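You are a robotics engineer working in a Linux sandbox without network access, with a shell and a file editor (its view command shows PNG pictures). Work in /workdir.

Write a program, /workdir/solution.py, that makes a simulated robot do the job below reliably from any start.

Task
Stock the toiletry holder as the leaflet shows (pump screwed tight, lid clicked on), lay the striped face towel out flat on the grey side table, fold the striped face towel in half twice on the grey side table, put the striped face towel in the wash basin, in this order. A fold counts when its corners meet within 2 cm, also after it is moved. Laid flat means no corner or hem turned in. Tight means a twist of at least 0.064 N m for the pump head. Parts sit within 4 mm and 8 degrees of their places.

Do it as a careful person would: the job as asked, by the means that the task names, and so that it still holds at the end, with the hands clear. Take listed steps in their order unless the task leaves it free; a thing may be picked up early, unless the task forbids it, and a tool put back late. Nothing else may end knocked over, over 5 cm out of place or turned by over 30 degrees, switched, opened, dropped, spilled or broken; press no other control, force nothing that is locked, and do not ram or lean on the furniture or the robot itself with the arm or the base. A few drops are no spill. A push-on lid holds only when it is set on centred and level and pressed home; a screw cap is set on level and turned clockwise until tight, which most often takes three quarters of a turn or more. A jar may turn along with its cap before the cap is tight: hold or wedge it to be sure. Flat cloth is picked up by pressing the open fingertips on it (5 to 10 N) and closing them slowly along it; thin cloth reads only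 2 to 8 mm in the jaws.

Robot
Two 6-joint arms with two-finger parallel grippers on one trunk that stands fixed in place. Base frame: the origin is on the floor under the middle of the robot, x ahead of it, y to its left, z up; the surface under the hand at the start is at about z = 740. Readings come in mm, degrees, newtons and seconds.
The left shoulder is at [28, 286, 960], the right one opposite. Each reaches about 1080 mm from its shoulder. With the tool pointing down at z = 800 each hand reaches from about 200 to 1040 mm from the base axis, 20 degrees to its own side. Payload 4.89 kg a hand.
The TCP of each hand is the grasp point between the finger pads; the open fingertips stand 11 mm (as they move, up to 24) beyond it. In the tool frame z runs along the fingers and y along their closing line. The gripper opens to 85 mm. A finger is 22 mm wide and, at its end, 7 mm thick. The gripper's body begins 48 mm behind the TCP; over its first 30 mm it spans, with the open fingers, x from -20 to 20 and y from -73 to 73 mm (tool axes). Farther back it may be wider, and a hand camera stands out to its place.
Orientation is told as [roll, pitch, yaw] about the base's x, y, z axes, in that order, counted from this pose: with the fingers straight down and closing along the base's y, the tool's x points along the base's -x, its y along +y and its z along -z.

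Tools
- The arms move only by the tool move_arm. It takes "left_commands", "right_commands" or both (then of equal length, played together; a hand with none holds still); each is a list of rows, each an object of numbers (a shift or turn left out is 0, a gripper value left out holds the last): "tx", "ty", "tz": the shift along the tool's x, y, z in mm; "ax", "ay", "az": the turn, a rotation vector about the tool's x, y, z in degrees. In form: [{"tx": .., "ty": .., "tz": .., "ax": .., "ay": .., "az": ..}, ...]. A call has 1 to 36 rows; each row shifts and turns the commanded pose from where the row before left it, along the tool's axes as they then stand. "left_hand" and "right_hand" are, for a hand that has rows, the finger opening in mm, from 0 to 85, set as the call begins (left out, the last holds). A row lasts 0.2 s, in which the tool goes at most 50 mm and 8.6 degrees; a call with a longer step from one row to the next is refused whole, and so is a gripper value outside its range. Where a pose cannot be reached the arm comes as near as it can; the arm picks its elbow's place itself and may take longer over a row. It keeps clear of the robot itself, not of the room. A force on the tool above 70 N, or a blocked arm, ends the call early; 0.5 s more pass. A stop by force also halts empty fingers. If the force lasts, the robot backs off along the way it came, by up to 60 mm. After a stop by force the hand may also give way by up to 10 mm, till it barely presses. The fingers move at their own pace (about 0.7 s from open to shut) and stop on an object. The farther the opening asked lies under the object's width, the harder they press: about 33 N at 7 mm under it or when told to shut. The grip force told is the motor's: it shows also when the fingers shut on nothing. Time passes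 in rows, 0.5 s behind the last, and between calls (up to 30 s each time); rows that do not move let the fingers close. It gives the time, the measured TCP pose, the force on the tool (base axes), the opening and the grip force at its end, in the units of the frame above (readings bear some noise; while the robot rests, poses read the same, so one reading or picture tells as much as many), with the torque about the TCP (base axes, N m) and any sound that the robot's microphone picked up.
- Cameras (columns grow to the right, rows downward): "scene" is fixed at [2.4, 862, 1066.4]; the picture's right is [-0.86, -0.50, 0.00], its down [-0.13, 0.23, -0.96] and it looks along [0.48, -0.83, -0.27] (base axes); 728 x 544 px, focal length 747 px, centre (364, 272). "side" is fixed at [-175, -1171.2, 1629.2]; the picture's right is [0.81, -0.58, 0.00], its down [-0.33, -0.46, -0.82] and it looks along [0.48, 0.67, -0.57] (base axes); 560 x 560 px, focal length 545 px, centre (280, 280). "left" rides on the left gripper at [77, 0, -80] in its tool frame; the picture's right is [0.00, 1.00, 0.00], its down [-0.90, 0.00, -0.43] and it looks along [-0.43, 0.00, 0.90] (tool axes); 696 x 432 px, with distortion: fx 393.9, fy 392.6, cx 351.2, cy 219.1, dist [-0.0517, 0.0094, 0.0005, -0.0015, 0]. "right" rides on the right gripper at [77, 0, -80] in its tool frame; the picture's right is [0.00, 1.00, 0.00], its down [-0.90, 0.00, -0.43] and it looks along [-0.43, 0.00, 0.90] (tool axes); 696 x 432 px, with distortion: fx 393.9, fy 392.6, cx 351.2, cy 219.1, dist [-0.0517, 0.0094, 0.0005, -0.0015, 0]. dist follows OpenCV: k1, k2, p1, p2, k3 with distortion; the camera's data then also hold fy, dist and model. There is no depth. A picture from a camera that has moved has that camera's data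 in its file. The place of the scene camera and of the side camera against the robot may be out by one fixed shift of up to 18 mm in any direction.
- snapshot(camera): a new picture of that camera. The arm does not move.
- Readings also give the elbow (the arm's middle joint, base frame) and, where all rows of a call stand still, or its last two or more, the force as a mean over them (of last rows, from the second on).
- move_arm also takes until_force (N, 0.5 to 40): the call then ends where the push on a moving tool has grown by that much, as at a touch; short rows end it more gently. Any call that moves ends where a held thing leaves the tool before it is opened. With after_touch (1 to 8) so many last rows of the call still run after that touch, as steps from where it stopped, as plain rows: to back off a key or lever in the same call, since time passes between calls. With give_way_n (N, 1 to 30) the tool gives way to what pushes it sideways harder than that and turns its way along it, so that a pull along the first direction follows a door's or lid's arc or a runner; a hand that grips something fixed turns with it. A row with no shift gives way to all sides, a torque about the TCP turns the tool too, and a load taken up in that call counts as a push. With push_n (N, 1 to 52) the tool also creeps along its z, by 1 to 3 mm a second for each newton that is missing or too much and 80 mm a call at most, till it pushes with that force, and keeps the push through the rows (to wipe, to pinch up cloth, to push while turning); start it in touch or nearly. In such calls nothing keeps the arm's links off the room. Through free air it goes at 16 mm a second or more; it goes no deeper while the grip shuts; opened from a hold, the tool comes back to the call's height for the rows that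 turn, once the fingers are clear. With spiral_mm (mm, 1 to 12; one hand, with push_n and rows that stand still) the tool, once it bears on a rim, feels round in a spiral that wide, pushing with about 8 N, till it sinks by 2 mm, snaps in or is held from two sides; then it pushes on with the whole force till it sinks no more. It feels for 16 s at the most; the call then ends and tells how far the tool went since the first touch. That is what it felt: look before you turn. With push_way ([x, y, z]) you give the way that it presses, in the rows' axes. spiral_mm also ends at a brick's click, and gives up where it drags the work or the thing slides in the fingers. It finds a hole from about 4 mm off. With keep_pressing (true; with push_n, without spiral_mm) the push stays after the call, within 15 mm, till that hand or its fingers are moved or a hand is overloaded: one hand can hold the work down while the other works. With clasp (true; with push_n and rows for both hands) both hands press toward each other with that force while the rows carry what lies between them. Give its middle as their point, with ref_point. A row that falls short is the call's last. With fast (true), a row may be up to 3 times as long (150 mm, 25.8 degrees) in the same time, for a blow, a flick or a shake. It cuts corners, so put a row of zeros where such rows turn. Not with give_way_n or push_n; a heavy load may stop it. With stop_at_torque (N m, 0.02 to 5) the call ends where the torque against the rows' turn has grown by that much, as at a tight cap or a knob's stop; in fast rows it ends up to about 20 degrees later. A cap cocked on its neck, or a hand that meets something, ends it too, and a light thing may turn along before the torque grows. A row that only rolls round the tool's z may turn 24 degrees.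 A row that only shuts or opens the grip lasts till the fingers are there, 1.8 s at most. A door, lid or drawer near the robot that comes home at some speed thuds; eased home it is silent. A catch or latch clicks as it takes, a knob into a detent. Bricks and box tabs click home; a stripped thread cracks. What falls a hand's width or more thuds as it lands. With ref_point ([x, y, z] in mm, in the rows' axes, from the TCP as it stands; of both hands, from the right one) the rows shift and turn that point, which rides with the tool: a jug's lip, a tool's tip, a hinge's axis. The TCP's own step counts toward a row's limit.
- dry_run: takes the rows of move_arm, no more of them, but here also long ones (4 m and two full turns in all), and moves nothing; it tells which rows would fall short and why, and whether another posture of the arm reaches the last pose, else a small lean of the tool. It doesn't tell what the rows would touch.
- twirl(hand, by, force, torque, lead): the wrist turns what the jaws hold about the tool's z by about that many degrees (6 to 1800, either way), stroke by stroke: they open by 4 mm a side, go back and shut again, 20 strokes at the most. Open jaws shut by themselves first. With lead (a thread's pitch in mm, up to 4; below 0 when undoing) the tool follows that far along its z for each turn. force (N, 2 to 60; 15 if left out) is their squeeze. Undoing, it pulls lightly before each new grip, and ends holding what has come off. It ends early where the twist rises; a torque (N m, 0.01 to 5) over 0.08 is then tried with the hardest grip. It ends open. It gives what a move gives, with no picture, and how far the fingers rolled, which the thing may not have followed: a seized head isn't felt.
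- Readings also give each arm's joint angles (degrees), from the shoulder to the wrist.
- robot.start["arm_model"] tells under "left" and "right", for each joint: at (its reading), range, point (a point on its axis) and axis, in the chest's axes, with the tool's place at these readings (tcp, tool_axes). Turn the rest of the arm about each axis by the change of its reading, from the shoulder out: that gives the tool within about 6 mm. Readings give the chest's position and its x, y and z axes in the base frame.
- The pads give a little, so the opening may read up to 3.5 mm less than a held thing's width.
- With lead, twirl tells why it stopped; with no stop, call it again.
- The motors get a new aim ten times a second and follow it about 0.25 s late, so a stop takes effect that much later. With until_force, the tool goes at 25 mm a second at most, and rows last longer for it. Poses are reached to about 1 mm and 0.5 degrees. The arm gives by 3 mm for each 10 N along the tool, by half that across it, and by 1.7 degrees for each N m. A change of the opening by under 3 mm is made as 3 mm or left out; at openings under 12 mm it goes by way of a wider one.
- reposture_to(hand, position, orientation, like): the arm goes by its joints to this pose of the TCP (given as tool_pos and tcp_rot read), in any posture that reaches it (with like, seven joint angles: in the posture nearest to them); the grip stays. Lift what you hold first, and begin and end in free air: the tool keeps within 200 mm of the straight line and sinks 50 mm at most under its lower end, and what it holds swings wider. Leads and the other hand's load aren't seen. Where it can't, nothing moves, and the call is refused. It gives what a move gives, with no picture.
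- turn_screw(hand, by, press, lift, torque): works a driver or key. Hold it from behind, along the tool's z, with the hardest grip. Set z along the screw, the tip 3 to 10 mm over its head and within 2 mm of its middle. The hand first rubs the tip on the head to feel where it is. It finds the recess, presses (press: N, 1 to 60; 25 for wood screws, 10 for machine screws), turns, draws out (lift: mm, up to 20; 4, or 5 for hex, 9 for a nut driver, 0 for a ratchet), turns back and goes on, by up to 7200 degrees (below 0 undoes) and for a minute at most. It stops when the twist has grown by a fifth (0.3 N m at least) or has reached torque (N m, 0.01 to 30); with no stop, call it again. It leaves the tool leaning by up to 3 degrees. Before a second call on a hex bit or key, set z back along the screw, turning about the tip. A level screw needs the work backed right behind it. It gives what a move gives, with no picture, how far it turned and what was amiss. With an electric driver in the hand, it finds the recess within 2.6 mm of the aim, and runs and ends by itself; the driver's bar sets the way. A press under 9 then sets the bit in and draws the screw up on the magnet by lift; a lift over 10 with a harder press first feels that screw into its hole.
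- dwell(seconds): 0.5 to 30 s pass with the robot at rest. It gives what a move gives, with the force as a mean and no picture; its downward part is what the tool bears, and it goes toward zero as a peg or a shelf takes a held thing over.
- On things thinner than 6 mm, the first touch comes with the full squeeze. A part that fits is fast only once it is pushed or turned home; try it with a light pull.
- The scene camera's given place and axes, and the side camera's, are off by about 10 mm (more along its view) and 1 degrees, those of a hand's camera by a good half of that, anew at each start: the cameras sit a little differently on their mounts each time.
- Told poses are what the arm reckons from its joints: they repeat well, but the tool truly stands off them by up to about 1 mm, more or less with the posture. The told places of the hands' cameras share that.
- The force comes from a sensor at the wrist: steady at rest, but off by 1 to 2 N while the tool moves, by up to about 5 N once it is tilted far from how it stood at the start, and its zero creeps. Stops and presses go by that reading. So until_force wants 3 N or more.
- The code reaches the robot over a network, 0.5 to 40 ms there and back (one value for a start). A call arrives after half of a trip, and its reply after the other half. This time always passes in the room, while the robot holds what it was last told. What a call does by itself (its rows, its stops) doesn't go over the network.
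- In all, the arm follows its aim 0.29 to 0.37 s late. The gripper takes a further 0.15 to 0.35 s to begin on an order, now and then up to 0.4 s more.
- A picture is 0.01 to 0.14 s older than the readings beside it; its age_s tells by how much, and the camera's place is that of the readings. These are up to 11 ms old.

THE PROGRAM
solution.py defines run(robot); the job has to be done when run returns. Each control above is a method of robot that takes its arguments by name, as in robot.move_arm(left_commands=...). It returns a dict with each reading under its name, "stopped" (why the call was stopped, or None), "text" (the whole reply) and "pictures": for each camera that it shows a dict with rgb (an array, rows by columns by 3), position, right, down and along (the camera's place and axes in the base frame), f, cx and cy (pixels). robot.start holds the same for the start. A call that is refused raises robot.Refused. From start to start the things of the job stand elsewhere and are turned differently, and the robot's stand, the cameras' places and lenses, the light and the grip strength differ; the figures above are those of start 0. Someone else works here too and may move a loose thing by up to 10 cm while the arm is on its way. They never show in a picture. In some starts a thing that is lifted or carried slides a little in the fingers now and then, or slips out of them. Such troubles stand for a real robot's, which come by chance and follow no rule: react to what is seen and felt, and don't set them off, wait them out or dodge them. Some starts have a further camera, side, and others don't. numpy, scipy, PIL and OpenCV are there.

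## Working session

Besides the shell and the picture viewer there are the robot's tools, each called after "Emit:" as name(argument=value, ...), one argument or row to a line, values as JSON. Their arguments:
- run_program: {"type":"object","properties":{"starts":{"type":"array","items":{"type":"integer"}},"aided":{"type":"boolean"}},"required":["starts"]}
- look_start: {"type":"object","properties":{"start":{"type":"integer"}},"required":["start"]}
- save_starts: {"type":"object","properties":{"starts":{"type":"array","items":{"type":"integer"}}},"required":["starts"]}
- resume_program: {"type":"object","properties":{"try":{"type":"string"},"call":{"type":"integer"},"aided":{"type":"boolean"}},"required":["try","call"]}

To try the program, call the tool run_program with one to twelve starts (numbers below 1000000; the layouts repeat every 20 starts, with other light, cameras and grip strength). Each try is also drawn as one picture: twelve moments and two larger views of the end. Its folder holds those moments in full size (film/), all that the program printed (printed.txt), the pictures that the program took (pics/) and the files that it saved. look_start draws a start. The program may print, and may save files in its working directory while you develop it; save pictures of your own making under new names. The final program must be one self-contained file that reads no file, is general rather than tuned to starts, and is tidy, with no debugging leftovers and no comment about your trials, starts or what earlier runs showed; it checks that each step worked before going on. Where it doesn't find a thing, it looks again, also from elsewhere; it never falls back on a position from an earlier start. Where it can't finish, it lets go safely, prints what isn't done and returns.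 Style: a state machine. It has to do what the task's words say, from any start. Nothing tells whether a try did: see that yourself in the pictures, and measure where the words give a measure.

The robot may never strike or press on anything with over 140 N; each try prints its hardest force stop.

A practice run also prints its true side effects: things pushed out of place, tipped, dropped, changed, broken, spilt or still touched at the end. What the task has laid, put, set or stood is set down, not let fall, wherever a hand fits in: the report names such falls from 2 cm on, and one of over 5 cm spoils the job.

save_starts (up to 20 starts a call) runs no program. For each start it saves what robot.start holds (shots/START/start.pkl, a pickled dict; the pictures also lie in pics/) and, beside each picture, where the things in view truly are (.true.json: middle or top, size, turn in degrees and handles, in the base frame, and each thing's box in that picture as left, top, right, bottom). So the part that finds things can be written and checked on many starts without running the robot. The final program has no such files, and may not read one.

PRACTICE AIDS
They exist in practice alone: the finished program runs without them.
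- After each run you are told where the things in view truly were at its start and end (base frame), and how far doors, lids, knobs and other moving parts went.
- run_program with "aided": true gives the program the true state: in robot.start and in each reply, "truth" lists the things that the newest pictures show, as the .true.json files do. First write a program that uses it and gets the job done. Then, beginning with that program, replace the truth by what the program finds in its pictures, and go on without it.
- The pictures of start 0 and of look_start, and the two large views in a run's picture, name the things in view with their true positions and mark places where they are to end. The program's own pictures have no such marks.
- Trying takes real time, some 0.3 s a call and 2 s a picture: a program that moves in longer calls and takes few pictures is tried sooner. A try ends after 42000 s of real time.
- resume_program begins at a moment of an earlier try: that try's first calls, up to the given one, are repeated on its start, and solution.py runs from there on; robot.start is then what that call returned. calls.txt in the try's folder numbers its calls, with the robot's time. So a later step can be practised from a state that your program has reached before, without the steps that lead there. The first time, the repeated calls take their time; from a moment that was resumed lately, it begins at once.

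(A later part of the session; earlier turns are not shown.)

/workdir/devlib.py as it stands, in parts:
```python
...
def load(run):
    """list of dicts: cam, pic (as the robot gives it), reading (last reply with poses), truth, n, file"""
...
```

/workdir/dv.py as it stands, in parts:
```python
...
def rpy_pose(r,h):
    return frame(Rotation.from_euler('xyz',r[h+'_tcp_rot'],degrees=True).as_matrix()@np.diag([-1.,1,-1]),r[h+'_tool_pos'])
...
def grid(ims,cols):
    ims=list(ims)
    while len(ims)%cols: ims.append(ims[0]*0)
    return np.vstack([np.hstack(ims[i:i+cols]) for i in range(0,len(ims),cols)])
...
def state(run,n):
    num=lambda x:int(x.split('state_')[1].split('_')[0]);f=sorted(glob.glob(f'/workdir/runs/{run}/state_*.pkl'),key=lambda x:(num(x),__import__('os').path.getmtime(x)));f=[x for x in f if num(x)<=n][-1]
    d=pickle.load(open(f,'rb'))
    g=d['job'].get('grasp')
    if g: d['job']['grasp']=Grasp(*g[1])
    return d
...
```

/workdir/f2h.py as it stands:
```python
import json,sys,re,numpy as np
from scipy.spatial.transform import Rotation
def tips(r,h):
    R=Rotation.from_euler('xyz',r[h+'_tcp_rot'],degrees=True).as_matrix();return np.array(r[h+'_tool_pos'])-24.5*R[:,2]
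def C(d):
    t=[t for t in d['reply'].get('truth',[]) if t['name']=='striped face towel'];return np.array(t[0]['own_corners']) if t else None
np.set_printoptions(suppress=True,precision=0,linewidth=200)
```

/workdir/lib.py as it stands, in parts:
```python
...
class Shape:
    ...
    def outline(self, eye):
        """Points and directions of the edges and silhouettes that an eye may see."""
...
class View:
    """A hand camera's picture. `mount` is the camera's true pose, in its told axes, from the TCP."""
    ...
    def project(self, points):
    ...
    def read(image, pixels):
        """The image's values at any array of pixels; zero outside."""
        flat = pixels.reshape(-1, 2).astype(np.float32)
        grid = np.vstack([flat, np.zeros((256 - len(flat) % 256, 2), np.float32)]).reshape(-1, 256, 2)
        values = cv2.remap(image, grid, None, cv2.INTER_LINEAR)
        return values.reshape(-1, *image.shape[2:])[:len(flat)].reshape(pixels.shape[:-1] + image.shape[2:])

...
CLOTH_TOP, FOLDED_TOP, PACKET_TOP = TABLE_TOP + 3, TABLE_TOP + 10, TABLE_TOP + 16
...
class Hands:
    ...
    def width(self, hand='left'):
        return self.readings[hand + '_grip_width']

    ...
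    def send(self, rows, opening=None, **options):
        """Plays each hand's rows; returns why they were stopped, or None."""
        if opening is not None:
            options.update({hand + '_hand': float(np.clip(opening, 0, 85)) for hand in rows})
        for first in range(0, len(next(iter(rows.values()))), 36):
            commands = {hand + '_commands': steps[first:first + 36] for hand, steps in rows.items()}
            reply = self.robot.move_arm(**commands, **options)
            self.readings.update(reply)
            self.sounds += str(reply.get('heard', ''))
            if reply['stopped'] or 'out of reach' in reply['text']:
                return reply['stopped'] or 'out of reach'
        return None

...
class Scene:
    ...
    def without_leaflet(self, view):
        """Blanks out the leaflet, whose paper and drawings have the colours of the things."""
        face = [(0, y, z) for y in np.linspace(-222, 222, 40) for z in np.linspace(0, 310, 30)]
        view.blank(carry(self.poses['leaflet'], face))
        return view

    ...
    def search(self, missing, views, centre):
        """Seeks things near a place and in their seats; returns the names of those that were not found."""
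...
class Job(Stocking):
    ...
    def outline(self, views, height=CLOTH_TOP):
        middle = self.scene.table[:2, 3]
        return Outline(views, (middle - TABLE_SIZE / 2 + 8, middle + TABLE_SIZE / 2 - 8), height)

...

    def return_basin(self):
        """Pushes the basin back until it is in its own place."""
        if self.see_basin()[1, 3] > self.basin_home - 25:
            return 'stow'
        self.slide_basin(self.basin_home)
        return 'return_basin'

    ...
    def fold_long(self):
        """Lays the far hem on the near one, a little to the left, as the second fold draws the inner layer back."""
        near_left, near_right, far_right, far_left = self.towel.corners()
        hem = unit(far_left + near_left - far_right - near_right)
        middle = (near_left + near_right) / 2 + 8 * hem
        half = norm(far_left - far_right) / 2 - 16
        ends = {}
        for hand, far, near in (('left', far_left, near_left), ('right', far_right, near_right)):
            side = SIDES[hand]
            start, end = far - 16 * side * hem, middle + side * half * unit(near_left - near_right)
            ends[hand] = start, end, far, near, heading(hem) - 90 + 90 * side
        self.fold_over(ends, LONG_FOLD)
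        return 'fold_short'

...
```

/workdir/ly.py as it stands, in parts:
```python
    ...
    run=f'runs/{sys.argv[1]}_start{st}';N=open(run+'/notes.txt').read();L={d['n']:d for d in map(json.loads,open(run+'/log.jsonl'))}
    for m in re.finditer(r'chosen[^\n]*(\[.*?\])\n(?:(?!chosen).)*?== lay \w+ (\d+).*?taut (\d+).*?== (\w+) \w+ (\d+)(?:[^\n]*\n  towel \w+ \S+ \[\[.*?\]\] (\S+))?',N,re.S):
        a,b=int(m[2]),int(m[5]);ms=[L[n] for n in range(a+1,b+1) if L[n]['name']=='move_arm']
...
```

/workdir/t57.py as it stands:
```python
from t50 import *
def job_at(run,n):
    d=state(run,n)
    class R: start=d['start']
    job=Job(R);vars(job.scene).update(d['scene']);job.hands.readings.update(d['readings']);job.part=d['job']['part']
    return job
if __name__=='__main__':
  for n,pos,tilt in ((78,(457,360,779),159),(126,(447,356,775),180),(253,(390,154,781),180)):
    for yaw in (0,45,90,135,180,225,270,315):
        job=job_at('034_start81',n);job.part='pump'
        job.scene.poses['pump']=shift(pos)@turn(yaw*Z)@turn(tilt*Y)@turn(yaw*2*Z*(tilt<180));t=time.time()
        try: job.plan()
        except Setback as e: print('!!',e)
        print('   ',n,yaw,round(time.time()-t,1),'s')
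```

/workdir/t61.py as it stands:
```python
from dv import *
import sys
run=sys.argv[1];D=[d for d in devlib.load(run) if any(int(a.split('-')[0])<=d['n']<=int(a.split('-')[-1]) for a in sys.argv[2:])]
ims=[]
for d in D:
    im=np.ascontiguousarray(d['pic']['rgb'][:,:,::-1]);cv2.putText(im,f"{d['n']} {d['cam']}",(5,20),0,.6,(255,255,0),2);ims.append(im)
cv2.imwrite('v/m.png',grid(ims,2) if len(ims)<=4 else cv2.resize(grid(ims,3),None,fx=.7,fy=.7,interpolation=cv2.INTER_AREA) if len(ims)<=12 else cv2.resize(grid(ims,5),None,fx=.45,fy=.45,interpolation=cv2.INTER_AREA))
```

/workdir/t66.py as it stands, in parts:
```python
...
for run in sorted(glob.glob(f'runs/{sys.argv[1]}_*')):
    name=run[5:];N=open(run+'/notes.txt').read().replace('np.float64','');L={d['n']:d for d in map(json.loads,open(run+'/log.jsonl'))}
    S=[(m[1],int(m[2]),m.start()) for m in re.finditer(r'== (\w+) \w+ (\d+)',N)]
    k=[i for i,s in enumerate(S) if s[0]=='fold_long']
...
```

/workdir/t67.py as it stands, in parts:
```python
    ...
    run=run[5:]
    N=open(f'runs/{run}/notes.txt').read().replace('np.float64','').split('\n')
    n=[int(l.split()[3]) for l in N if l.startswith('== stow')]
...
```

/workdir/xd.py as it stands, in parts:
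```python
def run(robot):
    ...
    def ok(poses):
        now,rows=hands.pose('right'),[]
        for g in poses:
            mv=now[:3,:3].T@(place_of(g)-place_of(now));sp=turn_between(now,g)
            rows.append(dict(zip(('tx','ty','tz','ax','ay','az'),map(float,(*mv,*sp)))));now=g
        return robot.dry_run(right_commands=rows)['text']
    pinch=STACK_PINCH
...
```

```bash
cd /workdir && export OMP_NUM_THREADS=1 OPENBLAS_NUM_THREADS=1; python t65.py 030 | grep -v pinched | cut -c1-200; python t66.py 030
```

```text
030_start61 flat [ 271.    2.  270. -413.   -0. -405.] seen-true [-3.  2.  3.  2.  3. -2. -8. -6.]
     down bottom moved [ 7. -2.] L0 [43. 13.] L1-top [30.  4.] top [   9. -405.] tip-corner [ -2. -13.] [-1. 13.]
     fold1 bottom moved [ 7. -2.] L0 [ 6. 12.] L1-top [-7.  7.] top [   6. -407.] 
     fold2 bottom moved [  8. -16.] L0 [ 5. 11.] L1-top [-4.  2.] top [0. 4.] 
030_start62 flat [ 277.    8.  272. -407.    0. -406.] seen-true [-3.  4.  1.  2.  2. -3. -3. -4.]
     down bottom moved [13.  3.] L0 [41. 10.] L1-top [38.  5.] top [   0. -411.] tip-corner [ -1. -13.] [-1. 14.]
     fold1 bottom moved [13.  3.] L0 [3. 6.] L1-top [4. 7.] top [   0. -411.] 
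     fold2 bottom moved [ 13. -10.] L0 [3. 5.] L1-top [3. 8.] top [5. 0.] 
030_start63 flat [ 277.    9.  270. -403.   -0. -407.] seen-true [-1.  3.  0.  0.  2. -1. -1. -3.]
     down bottom moved [12.  4.] L0 [42.  6.] L1-top [37. 11.] top [   3. -411.] tip-corner [ -1. -14.] [-1. 11.]
     fold1 bottom moved [13.  4.] L0 [5. 0.] L1-top [ 3. 12.] top [   2. -411.] 
     fold2 bottom moved [12. -6.] L0 [4. 0.] L1-top [2. 3.] top [  1. -12.] 
030_start65 flat [ 277.    3.  268. -409.    0. -409.] seen-true [-2.  3.  1.  2.  3. -2. -7. -5.]
     down bottom moved [10.  2.] L0 [43.  7.] L1-top [31.  4.] top [   6. -410.] tip-corner [ -1. -15.] [-0. 15.]
     fold1 bottom moved [11.  2.] L0 [5. 4.] L1-top [-0.  6.] top [   4. -411.] 
     fold2 bottom moved [ 11. -14.] L0 [5. 3.] L1-top [-1.  4.] top [ 4. -6.] 
030_start67 flat [ 277.   11.  266. -406.    0. -406.] seen-true [-4.  3. -1.  1. -2.  0. -4. -1.]
     down bottom moved [15.  9.] L0 [39.  5.] L1-top [40.  1.] top [  -7. -412.] tip-corner [ -1. -15.] [-1. 16.]
     fold1 bottom moved [15.  9.] L0 [3. 2.] L1-top [6. 4.] top [  -7. -412.] 
     fold2 bottom moved [16. -4.] L0 [1. 2.] L1-top [ 7. 11.] top [ 3. -5.] 
030_start68 flat [ 276.    7.  272. -410.   -0. -402.] seen-true [-2.  3.  2.  2.  3. -1. -3. -6.]
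     down bottom moved [ 8. -1.] L0 [44. 14.] L1-top [34.  5.] top [   9. -407.] tip-corner [ -1. -13.] [-1. 16.]
     fold1 bottom moved [ 8. -1.] L0 [ 6. 11.] L1-top [0. 9.] top [  10. -408.] 
     fold2 bottom moved [  8. -18.] L0 [ 6. 10.] L1-top [-1.  5.] top [ 6. 12.] 
030_start69 flat [ 277.    6.  268. -407.    0. -404.] seen-true [-2.  2.  0.  0.  2. -3. -5. -7.]
     down bottom moved [13.  5.] L0 [41.  7.] L1-top [35.  2.] top [  -4. -407.] tip-corner [ -2. -16.] [-1. 13.]
     fold1 bottom moved [14.  5.] L0 [3. 3.] L1-top [2. 8.] top [  -5. -409.] 
     fold2 bottom moved [14. -9.] L0 [2. 2.] L1-top [1. 5.] top [ 1. -3.] 
030_start72 flat [ 278.    7.  269. -406.   -0. -408.] seen-true [-3.  4. -0.  2.  1. -3. -3. -4.]
     down bottom moved [12.  2.] L0 [42. 10.] L1-top [33.  5.] top [   3. -411.] tip-corner [ -1. -14.] [-0. 16.]
     fold1 bottom moved [13.  2.] L0 [4. 7.] L1-top [-0.  7.] top [   2. -411.] 
     fold2 bottom moved [ 12. -11.] L0 [4. 6.] L1-top [-0.  8.] top [1. 3.] 
030_start73 flat [ 274.    4.  269. -412.   -0. -406.] seen-true [-4.  1. -1.  2.  2. -2. -7. -9.]
     down bottom moved [12. -0.] L0 [41. 10.] L1-top [35.  2.] top [   1. -407.] tip-corner [ -1. -15.] [-0. 13.]
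     fold1 bottom moved [13. -0.] L0 [4. 9.] L1-top [-3.  6.] top [  -1. -409.] 
     fold2 bottom moved [ 14. -12.] L0 [3. 9.] L1-top [0. 8.] top [-3. -2.] 
030_start74 flat [ 270.   15.  273. -401.   -0. -404.] seen-true [-3.  0.  0.  2.  0. -2. -3. -5.]
     down bottom moved [14.  6.] L0 [37. 10.] L1-top [38.  6.] top [   0. -413.] tip-corner [ -1. -16.] [-1. 13.]
     fold1 bottom moved [13.  5.] L0 [2. 8.] L1-top [3. 6.] top [   1. -411.] 
     fold2 bottom moved [12. -4.] L0 [3. 6.] L1-top [4. 5.] top [   5. -412.] 
030_start76 flat [ 277.    6.  271. -408.   -0. -409.] seen-true [-2.  2.  1.  1.  2. -1. -2. -3.]
     down bottom moved [13.  4.] L0 [41.  6.] L1-top [38.  9.] top [  -2. -413.] tip-corner [ -1. -15.] [-1. 12.]
     fold1 bottom moved [14.  4.] L0 [4. 1.] L1-top [ 3. 12.] top [  -2. -413.] 
     fold2 bottom moved [ 13. -11.] L0 [3. 0.] L1-top [2. 3.] top [6. 0.] 
030_start77 flat [ 278.    6.  269. -408.   -0. -406.] seen-true [-3.  2.  2.  3.  3. -3. -4. -6.]
     down bottom moved [11.  1.] L0 [43. 11.] L1-top [34.  2.] top [   4. -408.] tip-corner [ -1. -14.] [-0. 15.]
     fold1 bottom moved [11.  1.] L0 [5. 8.] L1-top [3. 4.] top [   3. -409.] 
     fold2 bottom moved [ 11. -11.] L0 [5. 8.] L1-top [ 3. 11.] top [4. 3.] 
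030_start61 [ -1.8   1.5  -4.2   2.4  -8.6 -10.1   1.5 -10.2]
030_start62 [ 5.   4.7 -0.7  5.7 -3.9 -5.4  2.5 -6.4]
030_start63 [ 6.8  4.4  1.1  5.6 -0.5 -2.6  3.  -3.6]
030_start65 [ 5.8  5.4 -0.7  6.5 -1.2 -7.4  5.2 -6.4]
030_start67 [12.2  5.1  6.   6.2 -0.3 -3.   3.6 -3.9]
030_start68 [ 0.2  3.1 -4.6  4.9 -9.3 -9.4 -1.8 -7.4]
030_start69 [ 8.2  4.2  3.   5.2 -1.6 -9.3  6.7 -8.2]
030_start72 [ 5.1  4.5 -1.5  6.6 -2.1 -5.4  3.3 -5.3]
030_start73 [ 4.   2.6 -0.6  4.6 -3.7 -9.8  6.1 -9.8]
030_start74 [10.8  3.6  5.1  5.7 -3.  -4.   2.9 -5.9]
030_start76 [ 5.2  4.4  1.7  3.4 -2.1 -4.5  3.3 -5.4]
030_start77 [  4.6   3.9  -1.3   6.   -6.1 -10.6   4.5 -10.6]
[ 5.5  4.   0.3  5.2 -3.5 -6.8  3.4 -6.9] [3.7 1.1 3.1 1.2 2.9 2.8 2.1 2.2]
```

```bash
cd /workdir && export OMP_NUM_THREADS=1 OPENBLAS_NUM_THREADS=1; cat > t68.py <<'E'
import json,re,sys,glob,numpy as np
from f2h import *
np.set_printoptions(suppress=True,precision=0,linewidth=220)
E=[]
for run in sorted(sum((glob.glob(f'runs/{a}_*') for a in sys.argv[1:]),[])):
    N=open(run+'/notes.txt').read().replace('np.float64','');L={d['n']:d for d in map(json.loads,open(run+'/log.jsonl'))}
    S=[(m[1],int(m[2]),m.start()) for m in re.finditer(r'== (\w+) \w+ (\d+)',N)]
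    k=[i for i,s in enumerate(S) if s[0]=='fold_short' and S[i+1][0]=='return_basin']
    if not k: continue
    k=k[0]
    mv=[n for n in range(S[k][1]+1,S[k+1][1]+1) if L[n]['name']=='move_arm']
    h='right' if 'right_commands' in L[mv[-1]]['args'] else 'left'
    c=C(L[mv[-1]]);o=np.argsort(c[:,2])
    if np.ptp(c[:,:2],axis=0).max()>50: continue
    pre=C(L[mv[-6]])[o];pin=C(L[mv[-5]])[o];dn=C(L[mv[-3]])[o];c=c[o]
    t0=tips(L[mv[-6]]['reply'],h);t1=tips(L[mv[-5]]['reply'],h);t2=tips(L[mv[-3]]['reply'],h)
    e=np.r_[(pre[3]-t0)[:2],(pin[3]-t1),(dn[3]-t2),(t2-c[1])[:2],(c[3]-t2)[:2],(c[3]-c[1])[:2],(c[3]-c[0])[:2],L[mv[-5]]['reply'][h+'_grip_width']];E.append(e)
    print(run[5:],h[0],'top-tip: pre',e[:2],'pinched',e[2:5],'down',e[5:8],'| tip-L1',e[8:10],'flop',e[10:12],'top-L1',e[12:14],'top-bot',e[14:16],e[16])
np.set_printoptions(precision=1)
print(np.mean(E,0));print(np.std(E,0))
E
python t68.py 027 030
```

```text
027_start40 r top-tip: pre [-65. -16.] pinched [-54. -33.  -1.] down [-57. -22.  21.] | tip-L1 [ 63. -36.] flop [-66.  30.] top-L1 [-3. -6.] top-bot [ 0. -6.] 8.5
027_start41 r top-tip: pre [-62. -14.] pinched [-54. -22.  21.] down [-54.  -8.  30.] | tip-L1 [ 62. -33.] flop [-63.  31.] top-L1 [-1. -2.] top-bot [ 3. -1.] 7.5
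027_start44 r top-tip: pre [-66. -13.] pinched [-44. -29.  12.] down [-37. -14.  37.] | tip-L1 [ 62. -45.] flop [-63.  31.] top-L1 [ -1. -14.] top-bot [ 3. -8.] 7.6
027_start46 r top-tip: pre [-66. -11.] pinched [-55. -23.  19.] down [-57.  -8.  29.] | tip-L1 [ 63. -36.] flop [-66.  34.] top-L1 [-3. -2.] top-bot [-1.  4.] 8.0
027_start50 r top-tip: pre [-65. -16.] pinched [-52. -34.  -1.] down [-56. -15.  28.] | tip-L1 [ 63. -40.] flop [-64.  38.] top-L1 [-1. -2.] top-bot [5. 6.] 5.9
027_start51 r top-tip: pre [-65. -15.] pinched [-55. -27.  16.] down [-58.  -5.  26.] | tip-L1 [ 63. -39.] flop [-66.  31.] top-L1 [-3. -8.] top-bot [-1. -5.] 11.2
027_start55 r top-tip: pre [-65.  -9.] pinched [-55. -26.  16.] down [-51. -11.  31.] | tip-L1 [ 63. -42.] flop [-62.  34.] top-L1 [ 1. -8.] top-bot [ 5. -4.] 7.6
027_start58 r top-tip: pre [-65. -16.] pinched [-54. -28.  17.] down [-54. -12.  30.] | tip-L1 [ 64. -36.] flop [-64.  34.] top-L1 [ 0. -2.] top-bot [6. 6.] 7.2
027_start59 r top-tip: pre [-65. -16.] pinched [-52. -33.  -1.] down [-51. -24.  25.] | tip-L1 [ 64. -36.] flop [-65.  34.] top-L1 [-1. -2.] top-bot [2. 3.] 7.2
030_start61 r top-tip: pre [-64. -16.] pinched [-47. -34.   3.] down [-46. -26.  22.] | tip-L1 [ 64. -34.] flop [-69.  27.] top-L1 [-5. -7.] top-bot [0. 4.] 7.1
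030_start62 r top-tip: pre [-65. -14.] pinched [-54. -29.  11.] down [-56. -16.  22.] | tip-L1 [ 64. -39.] flop [-62.  34.] top-L1 [ 2. -5.] top-bot [5. 0.] 7.6
030_start63 r top-tip: pre [-68. -12.] pinched [-61. -28.  -0.] down [-61.  -6.  22.] | tip-L1 [ 63. -39.] flop [-66.  27.] top-L1 [ -3. -12.] top-bot [  1. -12.] 9.4
030_start65 r top-tip: pre [-65. -14.] pinched [-56. -31.   9.] down [-54. -21.  24.] | tip-L1 [ 63. -39.] flop [-64.  30.] top-L1 [-1. -9.] top-bot [ 4. -6.] 11.7
030_start67 r top-tip: pre [-65. -15.] pinched [-50. -29.   7.] down [-52. -19.  23.] | tip-L1 [ 64. -41.] flop [-62.  34.] top-L1 [ 2. -7.] top-bot [ 3. -5.] 10.7
030_start68 r top-tip: pre [-63. -18.] pinched [-52. -30.  20.] down [-51. -14.  33.] | tip-L1 [ 65. -31.] flop [-65.  33.] top-L1 [0. 2.] top-bot [ 6. 12.] 8.0
030_start69 r top-tip: pre [-65. -12.] pinched [-54. -30.   7.] down [-58.  -5.  27.] | tip-L1 [ 63. -36.] flop [-64.  31.] top-L1 [-1. -5.] top-bot [ 1. -3.] 8.4
030_start72 r top-tip: pre [-64. -14.] pinched [-54. -33.  -1.] down [-57. -17.  26.] | tip-L1 [ 62. -37.] flop [-65.  34.] top-L1 [-3. -3.] top-bot [1. 3.] 8.1
030_start73 r top-tip: pre [-64. -17.] pinched [-52. -31.  10.] down [-53. -10.  28.] | tip-L1 [ 61. -39.] flop [-67.  28.] top-L1 [ -6. -11.] top-bot [-3. -2.] 12.0
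030_start76 r top-tip: pre [-64. -14.] pinched [-53. -19.  26.] down [-57.   6.  26.] | tip-L1 [ 65. -34.] flop [-62.  34.] top-L1 [3. 0.] top-bot [6. 0.] 6.7
030_start77 r top-tip: pre [-65. -12.] pinched [-55. -15.  28.] down [-59.   6.  26.] | tip-L1 [ 63. -38.] flop [-64.  33.] top-L1 [-1. -5.] top-bot [4. 3.] 7.9
[-64.8 -14.1 -53.3 -28.3  10.9 -54.  -12.   26.8  63.2 -37.6 -64.5  32.2  -1.2  -5.4   2.5  -0.6   8.4]
[1.2 2.1 3.3 5.  9.  5.2 8.4 3.8 1.1 3.1 1.8 2.7 2.2 4.1 2.6 5.6 1.7]
```

```bash
cd /workdir && export OMP_NUM_THREADS=1 OPENBLAS_NUM_THREADS=1; cat t57.py | head -30; cat > t69.py <<'E'
from t57 import *
from f2h import C,tips
import re,glob,sys
np.set_printoptions(suppress=True,precision=1,linewidth=220)
ims=[];E=[]
for run in sorted(sum((glob.glob(f'runs/{a}_*') for a in sys.argv[1:]),[])):
    name=run[5:];N=open(run+'/notes.txt').read().replace('np.float64','');L={d['n']:d for d in map(json.loads,open(run+'/log.jsonl'))}
    S=[(m[1],int(m[2]),m.start()) for m in re.finditer(r'== (\w+) \w+ (\d+)',N)]
    k=[i for i,s in enumerate(S) if s[0]=='fold_short' and S[i+1][0]=='return_basin']
    if not k: continue
    k=k[0];job=job_at(name,S[k][1]);s=state(name,S[k][1])
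    d=[d for d in devlib.load(name) if S[k][1]<d['n']<=S[k+1][1]][-1]
    mv=[n for n in range(S[k][1]+1,S[k+1][1]+1) if L[n]['name']=='move_arm']
    c=C(L[mv[-1]]);o=np.argsort(c[:,2]);c=c[o];mid=C(L[mv[-4]])[o]
    if np.ptp(c[:,:2],axis=0).max()>50: continue
    v=job.scene.without_leaflet(View(d['pic'],rpy_pose(d['reading'],d['cam']),d['reading'][d['cam']+'_grip_width'],s['mounts'][d['cam']]))
    P=job.outline([v],FOLDED_TOP).points-mid[1]
    prof=[np.median(P[(abs(P[:,1])<30)&(abs(P[:,0]-a)<4),1]) for a in (10,20,30,40,50,60,80,100)]
    t2=tips(L[mv[-3]]['reply'],d['cam'])
    print(name,'hem-L1',np.array(prof),'bot-L1',(mid[0]-mid[1])[:2],'L1 moved',(c[1]-mid[1])[:2],'tip-L1',(t2-c[1])[1].round(),'eye',(v.eye-mid[1]).round())
    if len(ims)<12:
        im=np.ascontiguousarray(v.rgb[:,:,::-1]);u=v.project(mid[1]).astype(int)
        im=cv2.resize(im,None,fx=2,fy=2,interpolation=cv2.INTER_CUBIC)
        for p,col in zip(mid[:2],((255,0,0),(0,0,255))): cv2.circle(im,tuple((2*v.project(p)).astype(int)),3,col,-1)
        ims.append(np.pad(im,((300,300),(300,300),(0,0)))[2*u[1]+300-110:2*u[1]+300+110,2*u[0]+300-260:2*u[0]+300+260])
cv2.imwrite('v/m.png',grid(ims,3))
E
python t69.py 030 027
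```

```text
from t50 import *
def job_at(run,n):
    d=state(run,n)
    class R: start=d['start']
    job=Job(R);vars(job.scene).update(d['scene']);job.hands.readings.update(d['readings']);job.part=d['job']['part']
    return job
if __name__=='__main__':
  for n,pos,tilt in ((78,(457,360,779),159),(126,(447,356,775),180),(253,(390,154,781),180)):
    for yaw in (0,45,90,135,180,225,270,315):
        job=job_at('034_start81',n);job.part='pump'
        job.scene.poses['pump']=shift(pos)@turn(yaw*Z)@turn(tilt*Y)@turn(yaw*2*Z*(tilt<180));t=time.time()
        try: job.plan()
        except Setback as e: print('!!',e)
        print('   ',n,yaw,round(time.time()-t,1),'s')
027_start40 hem-L1 [-1.9 -0.   0.   0.2  1.   1.   0.   0. ] bot-L1 [-4. -1.] L1 moved [-1.  2.] tip-L1 -36.0 eye [ -8. -79. 154.]
027_start41 hem-L1 [6.4 5.5 6.4 6.5 6.5 6.5 6.5 6.5] bot-L1 [-5. -1.] L1 moved [-2.  5.] tip-L1 -33.0 eye [-23. -75. 173.]
027_start44 hem-L1 [-16.6 -13.9 -11.   -8.1  -5.1  -1.9   0.4  -0.5] bot-L1 [-4. -7.] L1 moved [-1.  1.] tip-L1 -45.0 eye [ -9. -90. 159.]
027_start46 hem-L1 [-5.8 -3.  -0.2  1.5  0.6  0.5 -0.5 -1.5] bot-L1 [-2. -6.] L1 moved [-1.  2.] tip-L1 -36.0 eye [-10. -82. 161.]
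027_start50 hem-L1 [-6.4 -3.2 -0.3  1.5  1.5  1.5  0.5 -0.5] bot-L1 [-5. -9.] L1 moved [0. 6.] tip-L1 -40.0 eye [-13. -83. 159.]
027_start51 hem-L1 [ 0.5  0.5  0.5  0.5  0.5  0.5 -0.5 -0.5] bot-L1 [-2. -3.] L1 moved [0. 5.] tip-L1 -39.0 eye [-18. -79. 172.]
027_start55 hem-L1 [-12.3  -9.5  -7.   -4.2  -1.5  -1.1  -3.   -4. ] bot-L1 [-4. -4.] L1 moved [-1.  2.] tip-L1 -42.0 eye [-16. -87. 157.]
027_start58 hem-L1 [-2.2  1.   2.5  2.5  2.4  1.5  0.5  0.5] bot-L1 [-5. -9.] L1 moved [0. 4.] tip-L1 -36.0 eye [-24. -86. 168.]
027_start59 hem-L1 [-5.2 -2.2  0.7  1.5  1.5  1.5  0.5 -0.5] bot-L1 [-3. -6.] L1 moved [-1.  3.] tip-L1 -36.0 eye [-13. -82. 160.]
030_start61 hem-L1 [-0.1  3.5  5.   5.   4.3  4.   3.   3. ] bot-L1 [ -7. -11.] L1 moved [-4.  5.] tip-L1 -34.0 eye [-18. -87. 162.]
030_start62 hem-L1 [ 0.7  1.   1.   1.   1.   1.   0.  -1. ] bot-L1 [-2. -5.] L1 moved [0. 5.] tip-L1 -39.0 eye [-14. -82. 172.]
030_start63 hem-L1 [0.5 0.  0.  0.3 0.1 0.  0.  0.5] bot-L1 [-5.  1.] L1 moved [-1.  4.] tip-L1 -39.0 eye [-17. -80. 166.]
030_start65 hem-L1 [-11.4  -8.2  -5.3  -2.4   0.6   3.    3.    2. ] bot-L1 [-5. -4.] L1 moved [0. 1.] tip-L1 -39.0 eye [-13. -87. 163.]
030_start67 hem-L1 [-4.2 -2.  -2.  -2.  -2.  -2.5 -3.3 -4. ] bot-L1 [-3. -2.] L1 moved [-2.  3.] tip-L1 -41.0 eye [-18. -83. 156.]
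030_start68 hem-L1 [-1.5  2.1  3.1  3.5  3.5  3.5  3.5  3.5] bot-L1 [ -6. -11.] L1 moved [-1.  1.] tip-L1 -31.0 eye [-14. -83. 163.]
030_start69 hem-L1 [-0.5  2.   2.2  3.   2.   2.   2.   2. ] bot-L1 [-3. -2.] L1 moved [-1.  4.] tip-L1 -36.0 eye [-23. -86. 168.]
030_start72 hem-L1 [-1.8  0.9  2.   2.   2.   1.5  1.   0. ] bot-L1 [-4. -6.] L1 moved [-1.  4.] tip-L1 -37.0 eye [-18. -81. 172.]
030_start73 hem-L1 [1.3 2.5 2.5 2.5 2.4 1.5 0.5 0.5] bot-L1 [-4. -8.] L1 moved [-1.  6.] tip-L1 -39.0 eye [-20. -86. 172.]
030_start76 hem-L1 [-3.6 -0.9  2.   4.   4.   4.   3.   3. ] bot-L1 [-4. -1.] L1 moved [-2.  3.] tip-L1 -34.0 eye [-21. -85. 164.]
030_start77 hem-L1 [0.2 3.2 4.  4.  4.  4.  3.  2. ] bot-L1 [-5. -8.] L1 moved [0. 7.] tip-L1 -38.0 eye [-21. -87. 175.]Traceback (most recent call last):
  File "/workdir/t69.py", line 26, in <module>
    cv2.imwrite('v/m.png',grid(ims,3))
                          ~~~~^^^^^^^
  File "/workdir/dv.py", line 27, in grid
    return np.vstack([np.hstack(ims[i:i+cols]) for i in range(0,len(ims),cols)])
           ~~~~~~~~~^^^^^^^^^^^^^^^^^^^^^^^^^^^^^^^^^^^^^^^^^^^^^^^^^^^^^^^^^^^^
    return _nx.concatenate(arrs, 0, dtype=dtype, casting=casting)
           ~~~~~~~~~~~~~~~^^^^^^^^^^^^^^^^^^^^^^^^^^^^^^^^^^^^^^^
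ValueError: all the input array dimensions except for the concatenation axis must match exactly, but along dimension 1, the array at index 0 has size 1462 and the array at index 1 has size 1518
```

```bash
cd /workdir && export OMP_NUM_THREADS=1 OPENBLAS_NUM_THREADS=1; python - <<'E'
s=open('t69.py').read()
s=s.replace("if len(ims)<12:","if name[-2:] in ('44','55','65','41','61','76','50','62'):")
s=s.replace("ims.append(np.pad(im,((300,300),(300,300),(0,0)))[2*u[1]+300-110:2*u[1]+300+110,2*u[0]+300-260:2*u[0]+300+260])","ims.append(cv2.resize(im,(696,432),interpolation=cv2.INTER_AREA))")
s=s.replace("grid(ims,3)","grid(ims[:6],2)").replace("    print(name,'hem","    0 and print(name,'hem")
open('t69.py','w').write(s)
E
python t69.py 030 027
```

```text
(no output)
```

View /workdir/v/m.png

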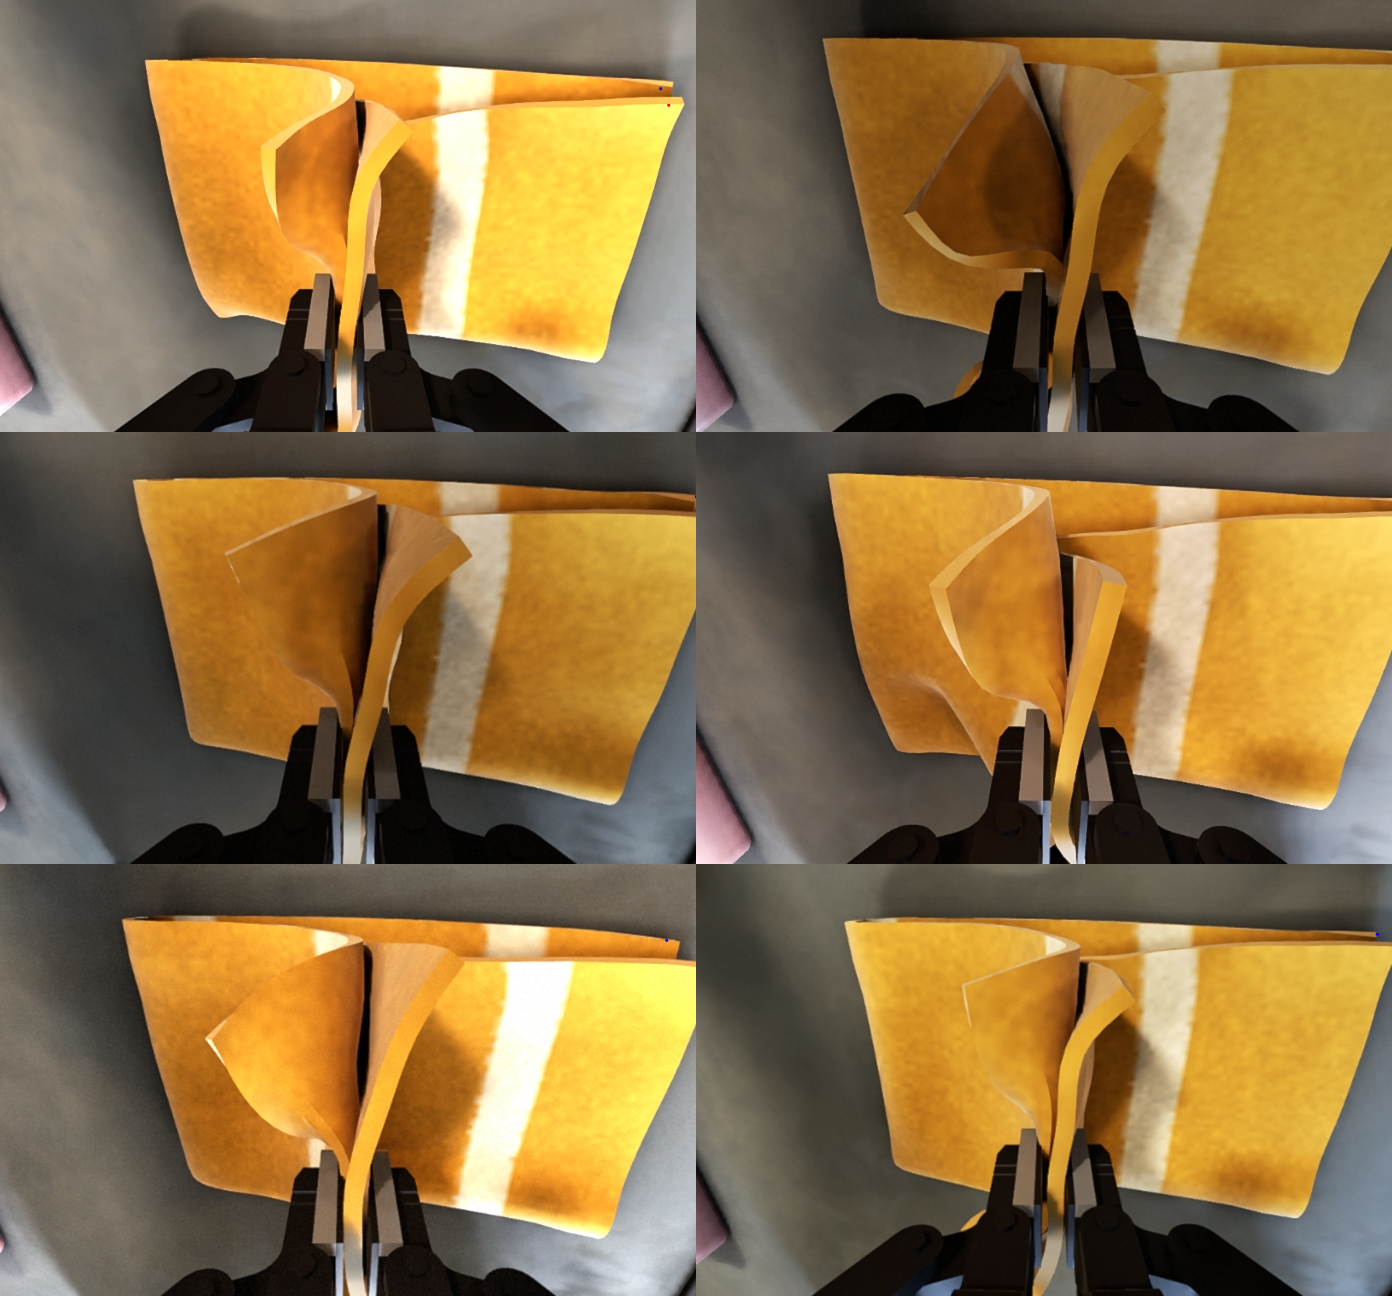

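```bash
cd /workdir && sed 's/np.float64//g' runs/037_start104/notes.txt | sed -n '/== spread/,/== fold_long/p' | grep -E '^==|towel|chosen|taut|!!|pinched' | cut -c1-190 | head -90; grep -B12 -A8 'out of reach' runs/037_start112/notes.txt | cut -c1-200
```

```text
== spread lid 263 403.5
  towel True 32463.5 [[507.7, 38.3], [528.3, -168.5], [639.7, -201.8], [671.2, 17.5]] 154.4 [207. 219.]
  chosen {'left': (508.0, 38.0, 31), 'right': (642.0, -201.0, -147)} []
  pinched [(2.9, [0.2, -1.9, -0.7]), (3.2, [0.6, 1.4, -0.9])]
== lay lid 273 421.2
== trail lid 274 423.4
== spread lid 280 434.4
  towel True 41284.5 [[501.8, 94.7], [545.5, -200.9], [657.9, -214.8], [669.5, 21.0]] 149.6 [214. 289.]
  chosen {'left': (502.0, 95.0, 24), 'right': (657.0, -213.0, -135)} []
  pinched [(2.9, [0.7, -1.9, -0.8]), (4.0, [0.3, 0.6, 0.8])]
== lay lid 291 447.8
  taut 375 [-0.9 -2.2 -0.5] [ 0.4  2.6 -0.9] 2.3 3.6
== spread lid 300 471.5
  towel True 113601.5 [[455.0, 80.2], [437.5, -318.1], [707.3, -339.4], [738.0, 79.0]] 11.6 [287. 420.]
  chosen {'left': (455.0, 80.0, 49), 'right': (738.0, 79.0, -60)} []
  pinched [(2.3, [2.7, -1.2, -0.7]), (2.3, [-1.3, -1.0, -1.7])]
== lay lid 312 485.4
  taut 242 [-1.2 -3.2 -0.6] [ 0.5  3.4 -0.8] 2.3 2.3
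== spread lid 320 508.4
  towel True 78872.0 [[453.2, 31.9], [451.1, -237.5], [756.5, -253.8], [680.6, 19.7]] 85.8 [282. 308.]
  chosen {'left': (453.0, 32.0, 44)} []
  pinched [(3.2, [2.2, -1.5, -0.7])]
== trail lid 331 521.9
== spread lid 337 536.7
  towel True 48503.5 [[479.0, 70.2], [621.8, -297.6], [726.8, -301.9], [509.1, 92.0]] 137.7 [151. 439.]
  chosen {'left': (504.0, 93.0, 14), 'right': (726.0, -300.0, -133)} []
  pinched [(2.9, [0.9, -0.7, -0.6]), (2.9, [-1.5, 0.6, -1.1])]
== lay lid 348 550.3
  taut 423 [-0.7 -0.6 -0.5] [ 0.   0.3 -0.9] 2.9 2.3
== spread lid 357 572.0
  towel True 56922.5 [[415.1, 134.3], [458.3, -332.7], [685.8, -184.1], [570.1, 41.2]] 121.2 [233. 460.]
  chosen {'left': (433.0, 122.0, 64), 'right': (686.0, -184.0, -102)} []
  pinched [(2.9, [2.1, -1.0, 1.6]), (2.9, [-2.6, 1.4, -0.9])]
== lay lid 369 586.7
  taut 364 [-0.9 -2.4 -0.2] [ 0.4  2.4 -0.5] 2.9 2.3
== spread lid 378 608.9
  towel True 99951.5 [[432.6, 81.6], [455.6, -301.4], [736.0, -300.9], [716.3, 26.6]] 53.3 [285. 400.]
  chosen {'left': (717.0, 27.0, -217), 'right': (736.0, -301.0, -133)} []
  pinched [(4.0, [0.0, -3.0, -0.7]), (3.6, [-0.0, 3.0, -1.4])]
== lay lid 390 623.6
  taut 301 [-0.6 -1.9 -0.7] [ 0.2  1.5 -0.7] 4.0 2.9
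== spread lid 399 648.0
  towel True 89747.0 [[449.4, 48.5], [456.9, -274.0], [683.7, -269.6], [662.6, 164.7]] 83.6 [248. 440.]
  chosen {'left': (451.0, 49.0, 64), 'right': (684.0, -270.0, -138)} []
  pinched [(4.9, [0.9, -0.9, 2.3]), (4.3, [-0.8, 1.7, 0.8])]
== lay lid 411 662.7
  taut 401 [-0.4 -2.2 -1. ] [ 0.   2.3 -0.7] 4.0 4.0
== spread lid 420 687.4
  towel True 77308.0 [[476.6, 123.2], [402.0, -330.9], [455.2, -362.3], [708.1, -36.7]] 129.8 [280. 418.]
  chosen {'left': (477.0, 123.0, 14), 'right': (708.0, -37.0, -80)} []
  pinched [(2.3, [1.5, -1.6, -0.6]), (3.2, [-1.6, 0.7, -1.3])]
== lay lid 435 703.5
  taut 272 [-0.3 -1.7 -0.5] [-0.2  1.4 -0.2] 2.0 2.9
== trail lid 438 714.7
== spread lid 443 727.1
  towel True 28642.5 [[454.6, -226.7], [474.1, -338.5], [639.2, -361.2], [648.8, -222.8]] 164.7 [159. 234.]
  chosen {'right': (456.0, -228.0, -146)} []
  pinched [(5.6, [1.5, -0.5, 1.1])]
== trail lid 453 740.9
== spread lid 459 755.7
  towel True 46203.0 [[587.5, 8.9], [480.7, -322.0], [580.5, -354.7], [728.2, -28.2]] 121.2 [180. 408.]
  chosen {'left': (695.0, 29.0, -212), 'right': (485.0, -322.0, -51)} []
  pinched [(8.5, [-0.5, -1.0, 2.0]), (5.6, [0.8, -0.1, 1.7])]
== lay lid 470 769.7
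  taut 362 [-0.6 -2.1 -0.6] [-0.7  2.  -1.1] 4.3 4.9
== spread lid 478 791.0
  towel True 54265.0 [[438.2, 90.4], [428.3, -314.9], [610.2, -277.6], [613.4, 32.5]] 88.7 [177. 440.]
  chosen {'left': (438.0, 90.0, 51)} []
  pinched [(5.2, [2.1, -1.0, 1.5])]
== trail lid 489 804.6
== spread lid 495 820.8
  towel True 42040.5 [[469.1, 91.2], [603.8, -328.0], [675.7, -278.0], [545.5, 113.1]] 124.1 [164. 442.]
  chosen {'left': (545.0, 113.0, -205), 'right': (674.0, -277.0, -111)} []
  pinched [(3.2, [-0.4, -1.6, -0.4]), (5.2, [-0.2, 0.9, 0.8])]
== lay lid 506 834.6
  taut 424 [-0.4 -1.4 -0.5] [-0.4  0.9 -0.8] 2.3 4.3
== spread lid 515 859.4
  towel True 76841.5 [[419.0, 94.2], [437.8, -336.3], [550.5, -381.0], [681.0, 13.3]] 112.0 [270. 426.]
  chosen {'left': (681.0, 13.0, -244), 'right': (438.0, -335.0, -60)} []
  pinched [(2.9, [-1.1, -0.3, -1.0]), (4.3, [2.6, 1.1, 0.5])]
== lay lid 527 874.2
  taut 423 [-0.3 -2.8 -0.8] [ 0.   2.2 -1. ] 2.3 4.3
== spread lid 536 898.1
  towel True 61900.5 [[438.8, 99.1], [442.1, -330.0], [570.3, -292.0], [706.1, 6.7]] 121.6 [279. 404.]
  chosen {'left': (706.0, 7.0, -246), 'right': (448.0, -329.0, -39)} []
  pinched [(2.3, [-1.3, -1.3, -0.6]), (3.2, [0.8, 0.8, 0.2])]
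== lay lid 548 913.4
  taut 423 [-0.3 -1.6 -1.1] [ 0.   0.8 -0.8] 2.3 2.9
== spread lid 557 936.6
  towel True 45117.5 [[431.8, 109.9], [447.3, -322.2], [570.3, -296.4], [645.8, -25.9]] 125.0 [203. 416.]
  track pump 0.58 0.91 [0.7 0.7 1.1]
  sits bottle 0.54 0.62 0.8 0.89
== take pump 60 85.3
plan pump 9.9 True 29 49 44 65
  confirm pump 0.52 0.91 0.8 [-0.5  0.6 -0. ] [ 0.2  0.  -0.1]
  grip 28.8 22.9 [-0.3 -0.5 -0.6] [-0.06  0.18  0.42]
== bring pump 66 95.8
  hold 0.59 28.8
  confirm bottle 0.47 0.78 1.3 [-0.1  3.2  0. ] [-0.   0.   0.4]
== seat pump 69 103.1
  seat True 1.0 [-0.9  0.3  2. ]
  started [-0.9 -1.8  2.2] [ 0.08 -0.1  -0.1 ] None
!! the hand was stopped: out of reach
== recover pump 73 109.3
== survey pump 75 111.1
  track holder 0.59 0.93 [ 0.1 -0.   0. ]
  track lid 0.71 0.93 [-0.   0.1 -0.1]
  track beaker 0.69 0.89 [-0.  -0.3 -0.4]
  track soap 0.89 0.95 [-0.2  0.  -0.8]
  track dish 0.69 0.9 [-0.1 -0.4 -0.5]
  track pump 0.38 0.97 [0.4 0.4 0.2]
```

```bash
cd /workdir && export OMP_NUM_THREADS=1 OPENBLAS_NUM_THREADS=1; sed 's/np.float64//g' runs/037_start104/notes.txt | sed -n '/== map_towel/,/== spread lid 320/p' | grep -E '^==|room|basin|tips|let go' | cut -c1-220; for f in runs/03[457]_*/notes.txt; do echo -n "$(echo $f | cut -c6-17) "; sed -n '/== spread/,/== fold_long/p' $f | grep '  towel' | sed 's/np.float64//g' | awk -F']] ' '{split($2,a," "); printf "%s ", a[1]}' | cut -c1-120; echo; done | grep -v '^$'; python t61.py 037_start104 300-305
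```

```text
== map_towel lid 234 362.8
  basin (array([ 639.65, -430.44,  740.62]), 4.679673526965353) 0.392204029822714
  room [ 606.5  -117.25  740.  ] -74.80843148483672 -74.80843148483672
== make_room lid 247 378.3
  basin (array([ 639.26, -430.19,  739.51]), 4.556455067167008) 0.4084892697829211
== make_room lid 257 396.6
  basin (array([ 643.42, -505.14,  739.61]), 0.05480944250529122) 0.44863464355233584
== spread lid 263 403.5
  tips [(642.0, -201.0, 123, False), (670.0, 14.0, -123, False), (508.0, 38.0, -59, True), (481.0, -40.0, 0, False)]
== lay lid 273 421.2
== trail lid 274 423.4
  let go [(2.3, [506.6, 77.5, 771.6], [-0.3, -0.7, 0.6])]
== spread lid 280 434.4
  tips [(547.0, -199.0, 33, False), (657.0, -213.0, 135, False), (668.0, 22.0, -120, False), (502.0, 95.0, -66, True)]
== lay lid 291 447.8
  let go [(23.6, [451.7, 78.5, 766.5], [-0.7, 0.4, 3.9]), (23.6, [452.4, -313.5, 768.9], [0.0, 0.4, 3.7])]
== spread lid 300 471.5
  tips [(441.0, -316.0, 40, False), (706.0, -337.0, 129, False), (738.0, 79.0, -135, True), (455.0, 80.0, -41, True)]
== lay lid 312 485.4
  let go [(23.9, [452.1, 12.7, 768.4], [-0.9, 0.3, 5.8]), (24.5, [452.0, -246.7, 766.9], [-0.1, -0.1, 2.3])]
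== spread lid 320 508.4
034_start80/ 
034_start81/ 
034_start82/ 154.6 9.1 
034_start83/ 132.8 134.9 14.2 8.3 
034_start84/ 154.4 116.9 9.3 
034_start85/ 165.8 10.6 8.2 
034_start86/ 150.8 7.6 
034_start87/ 158.0 10.9 8.8 
034_start88/ 151.2 139.5 8.2 
034_start89/ 154.0 6.9 
034_start90/ 149.8 9.5 
034_start91/ 149.8 11.2 7.3 
035_start100 145.7 121.7 103.1 43.0 7.7 
035_start101 147.7 169.7 136.3 130.0 172.3 143.5 131.1 97.0 139.9 154.9 139.2 129.0 129.7 7.1 
035_start102 155.4 8.6 
035_start103 134.3 138.2 7.0 
035_start92/ 158.9 6.2 
035_start93/ 157.3 7.4 
035_start94/ 157.6 8.4 
035_start95/ 143.5 8.4 
035_start96/ 151.9 7.6 
035_start97/ 156.1 8.1 
035_start98/ 155.1 104.3 6.6 135.6 131.9 141.8 99.3 38.4 38.6 75.3 150.5 144.3 90.8 84.2 132.0 100.3 7.6 142.2 154.1 177.2 84.3 7.8 7
035_start99/ 152.8 6.6 
037_start104 154.4 149.6 11.6 85.8 137.7 121.2 53.3 83.6 129.8 164.7 121.2 88.7 124.1 112.0 121.6 125.0 131.9 118.5 86.2 119.0 171.3 
037_start105 167.0 161.7 34.6 7.4 
037_start106 150.3 8.9 
037_start107 153.6 8.8 
037_start108 151.1 135.7 6.0 
037_start109 152.8 8.5 
037_start110 150.4 10.6 5.7 
037_start111 149.9 8.8 
037_start112 158.6 130.9 131.9 9.4 
037_start113 157.2 8.2 
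037_start118 155.3 9.3 
037_start121 147.3 6.9 
```

View /workdir/v/m.png

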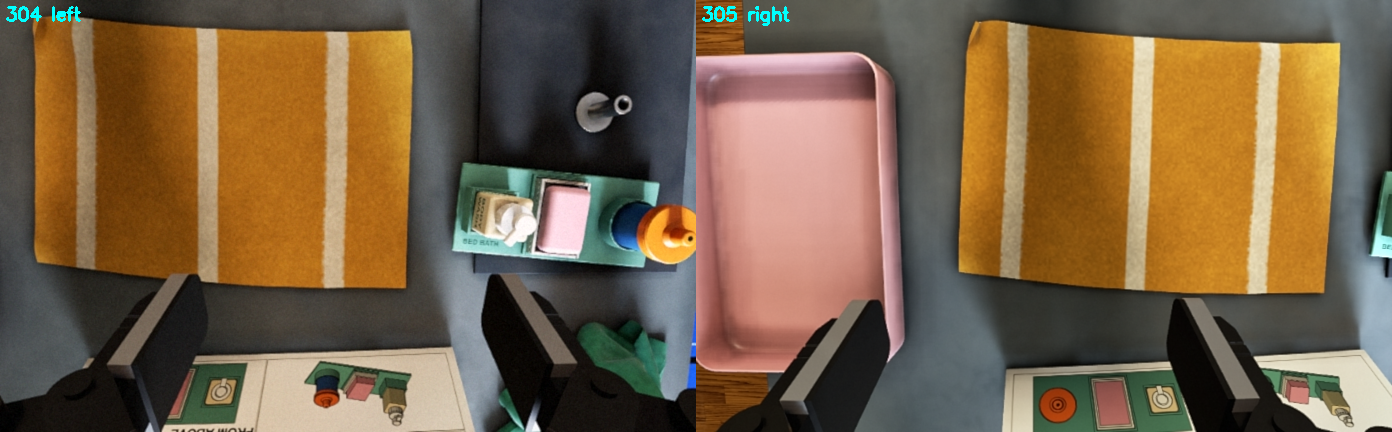

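```bash
cd /workdir && export OMP_NUM_THREADS=1 OPENBLAS_NUM_THREADS=1; cat > t70.py <<'E'
from t57 import *
import re,sys
name=sys.argv[1];a,b=map(int,sys.argv[2:4]) if len(sys.argv)>2 else (0,99)
N=open(f'runs/{name}/notes.txt').read().replace('np.float64','')
S=[(m[1],int(m[2]),m.start()) for m in re.finditer(r'== (\w+) \w+ (\d+)',N)]
D=devlib.load(name);ims=[]
K=[i for i,s in enumerate(S) if s[0]=='spread'][a:b]
for j,k in enumerate(K):
    s=state(name,S[k][1]);T=N[S[k][2]:S[k+2][2]];spot=s['job']['spot']
    ds=[d for d in D if S[k][1]<d['n']<=S[k+1][1]][:2];d=ds[-1]
    v=View(d['pic'],rpy_pose(d['reading'],d['cam']),d['reading'][d['cam']+'_grip_width'],s['mounts'][d['cam']])
    g=np.moveaxis(np.indices((230,330)),0,-1)*1.7
    P=np.dstack([spot[0]+190-g[...,0],spot[1]+280-g[...,1],np.full(g.shape[:2],743.)])
    u=v.project(P.reshape(-1,3)).reshape(230,330,2).astype(np.float32)
    im=np.ascontiguousarray(cv2.remap(v.rgb,u[...,0],u[...,1],cv2.INTER_LINEAR)[:,:,::-1])
    px=lambda t:(int((spot[1]+280-t[1])/1.7),int((spot[0]+190-t[0])/1.7))
    m=re.search(r'tips (\[.*\])',T)
    if m and m.start()<S[k+1][2]-S[k][2]:
        for t in eval(m[1]): cv2.circle(im,px(t),3,(0,255,0) if t[3] else (0,0,255),-1)
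    m=re.search(r'chosen (\{.*\})',T)
    if m:
        for t in eval(m[1]).values(): cv2.circle(im,px(t),9,(255,0,0),1)
    m=re.search(r'taut (\d+)',T)
    cv2.putText(im,f'{a+j} {S[k+1][0]} {m[1] if m else ""} {S[k+2][0]}',(3,14),0,.45,(255,255,255),1);ims.append(im)
while len(ims)%4: ims.append(ims[0]*0)
cv2.imwrite('v/m.png',grid(ims,4))
E
python t70.py 037_start104 3 23
```

```text
(no output)
```

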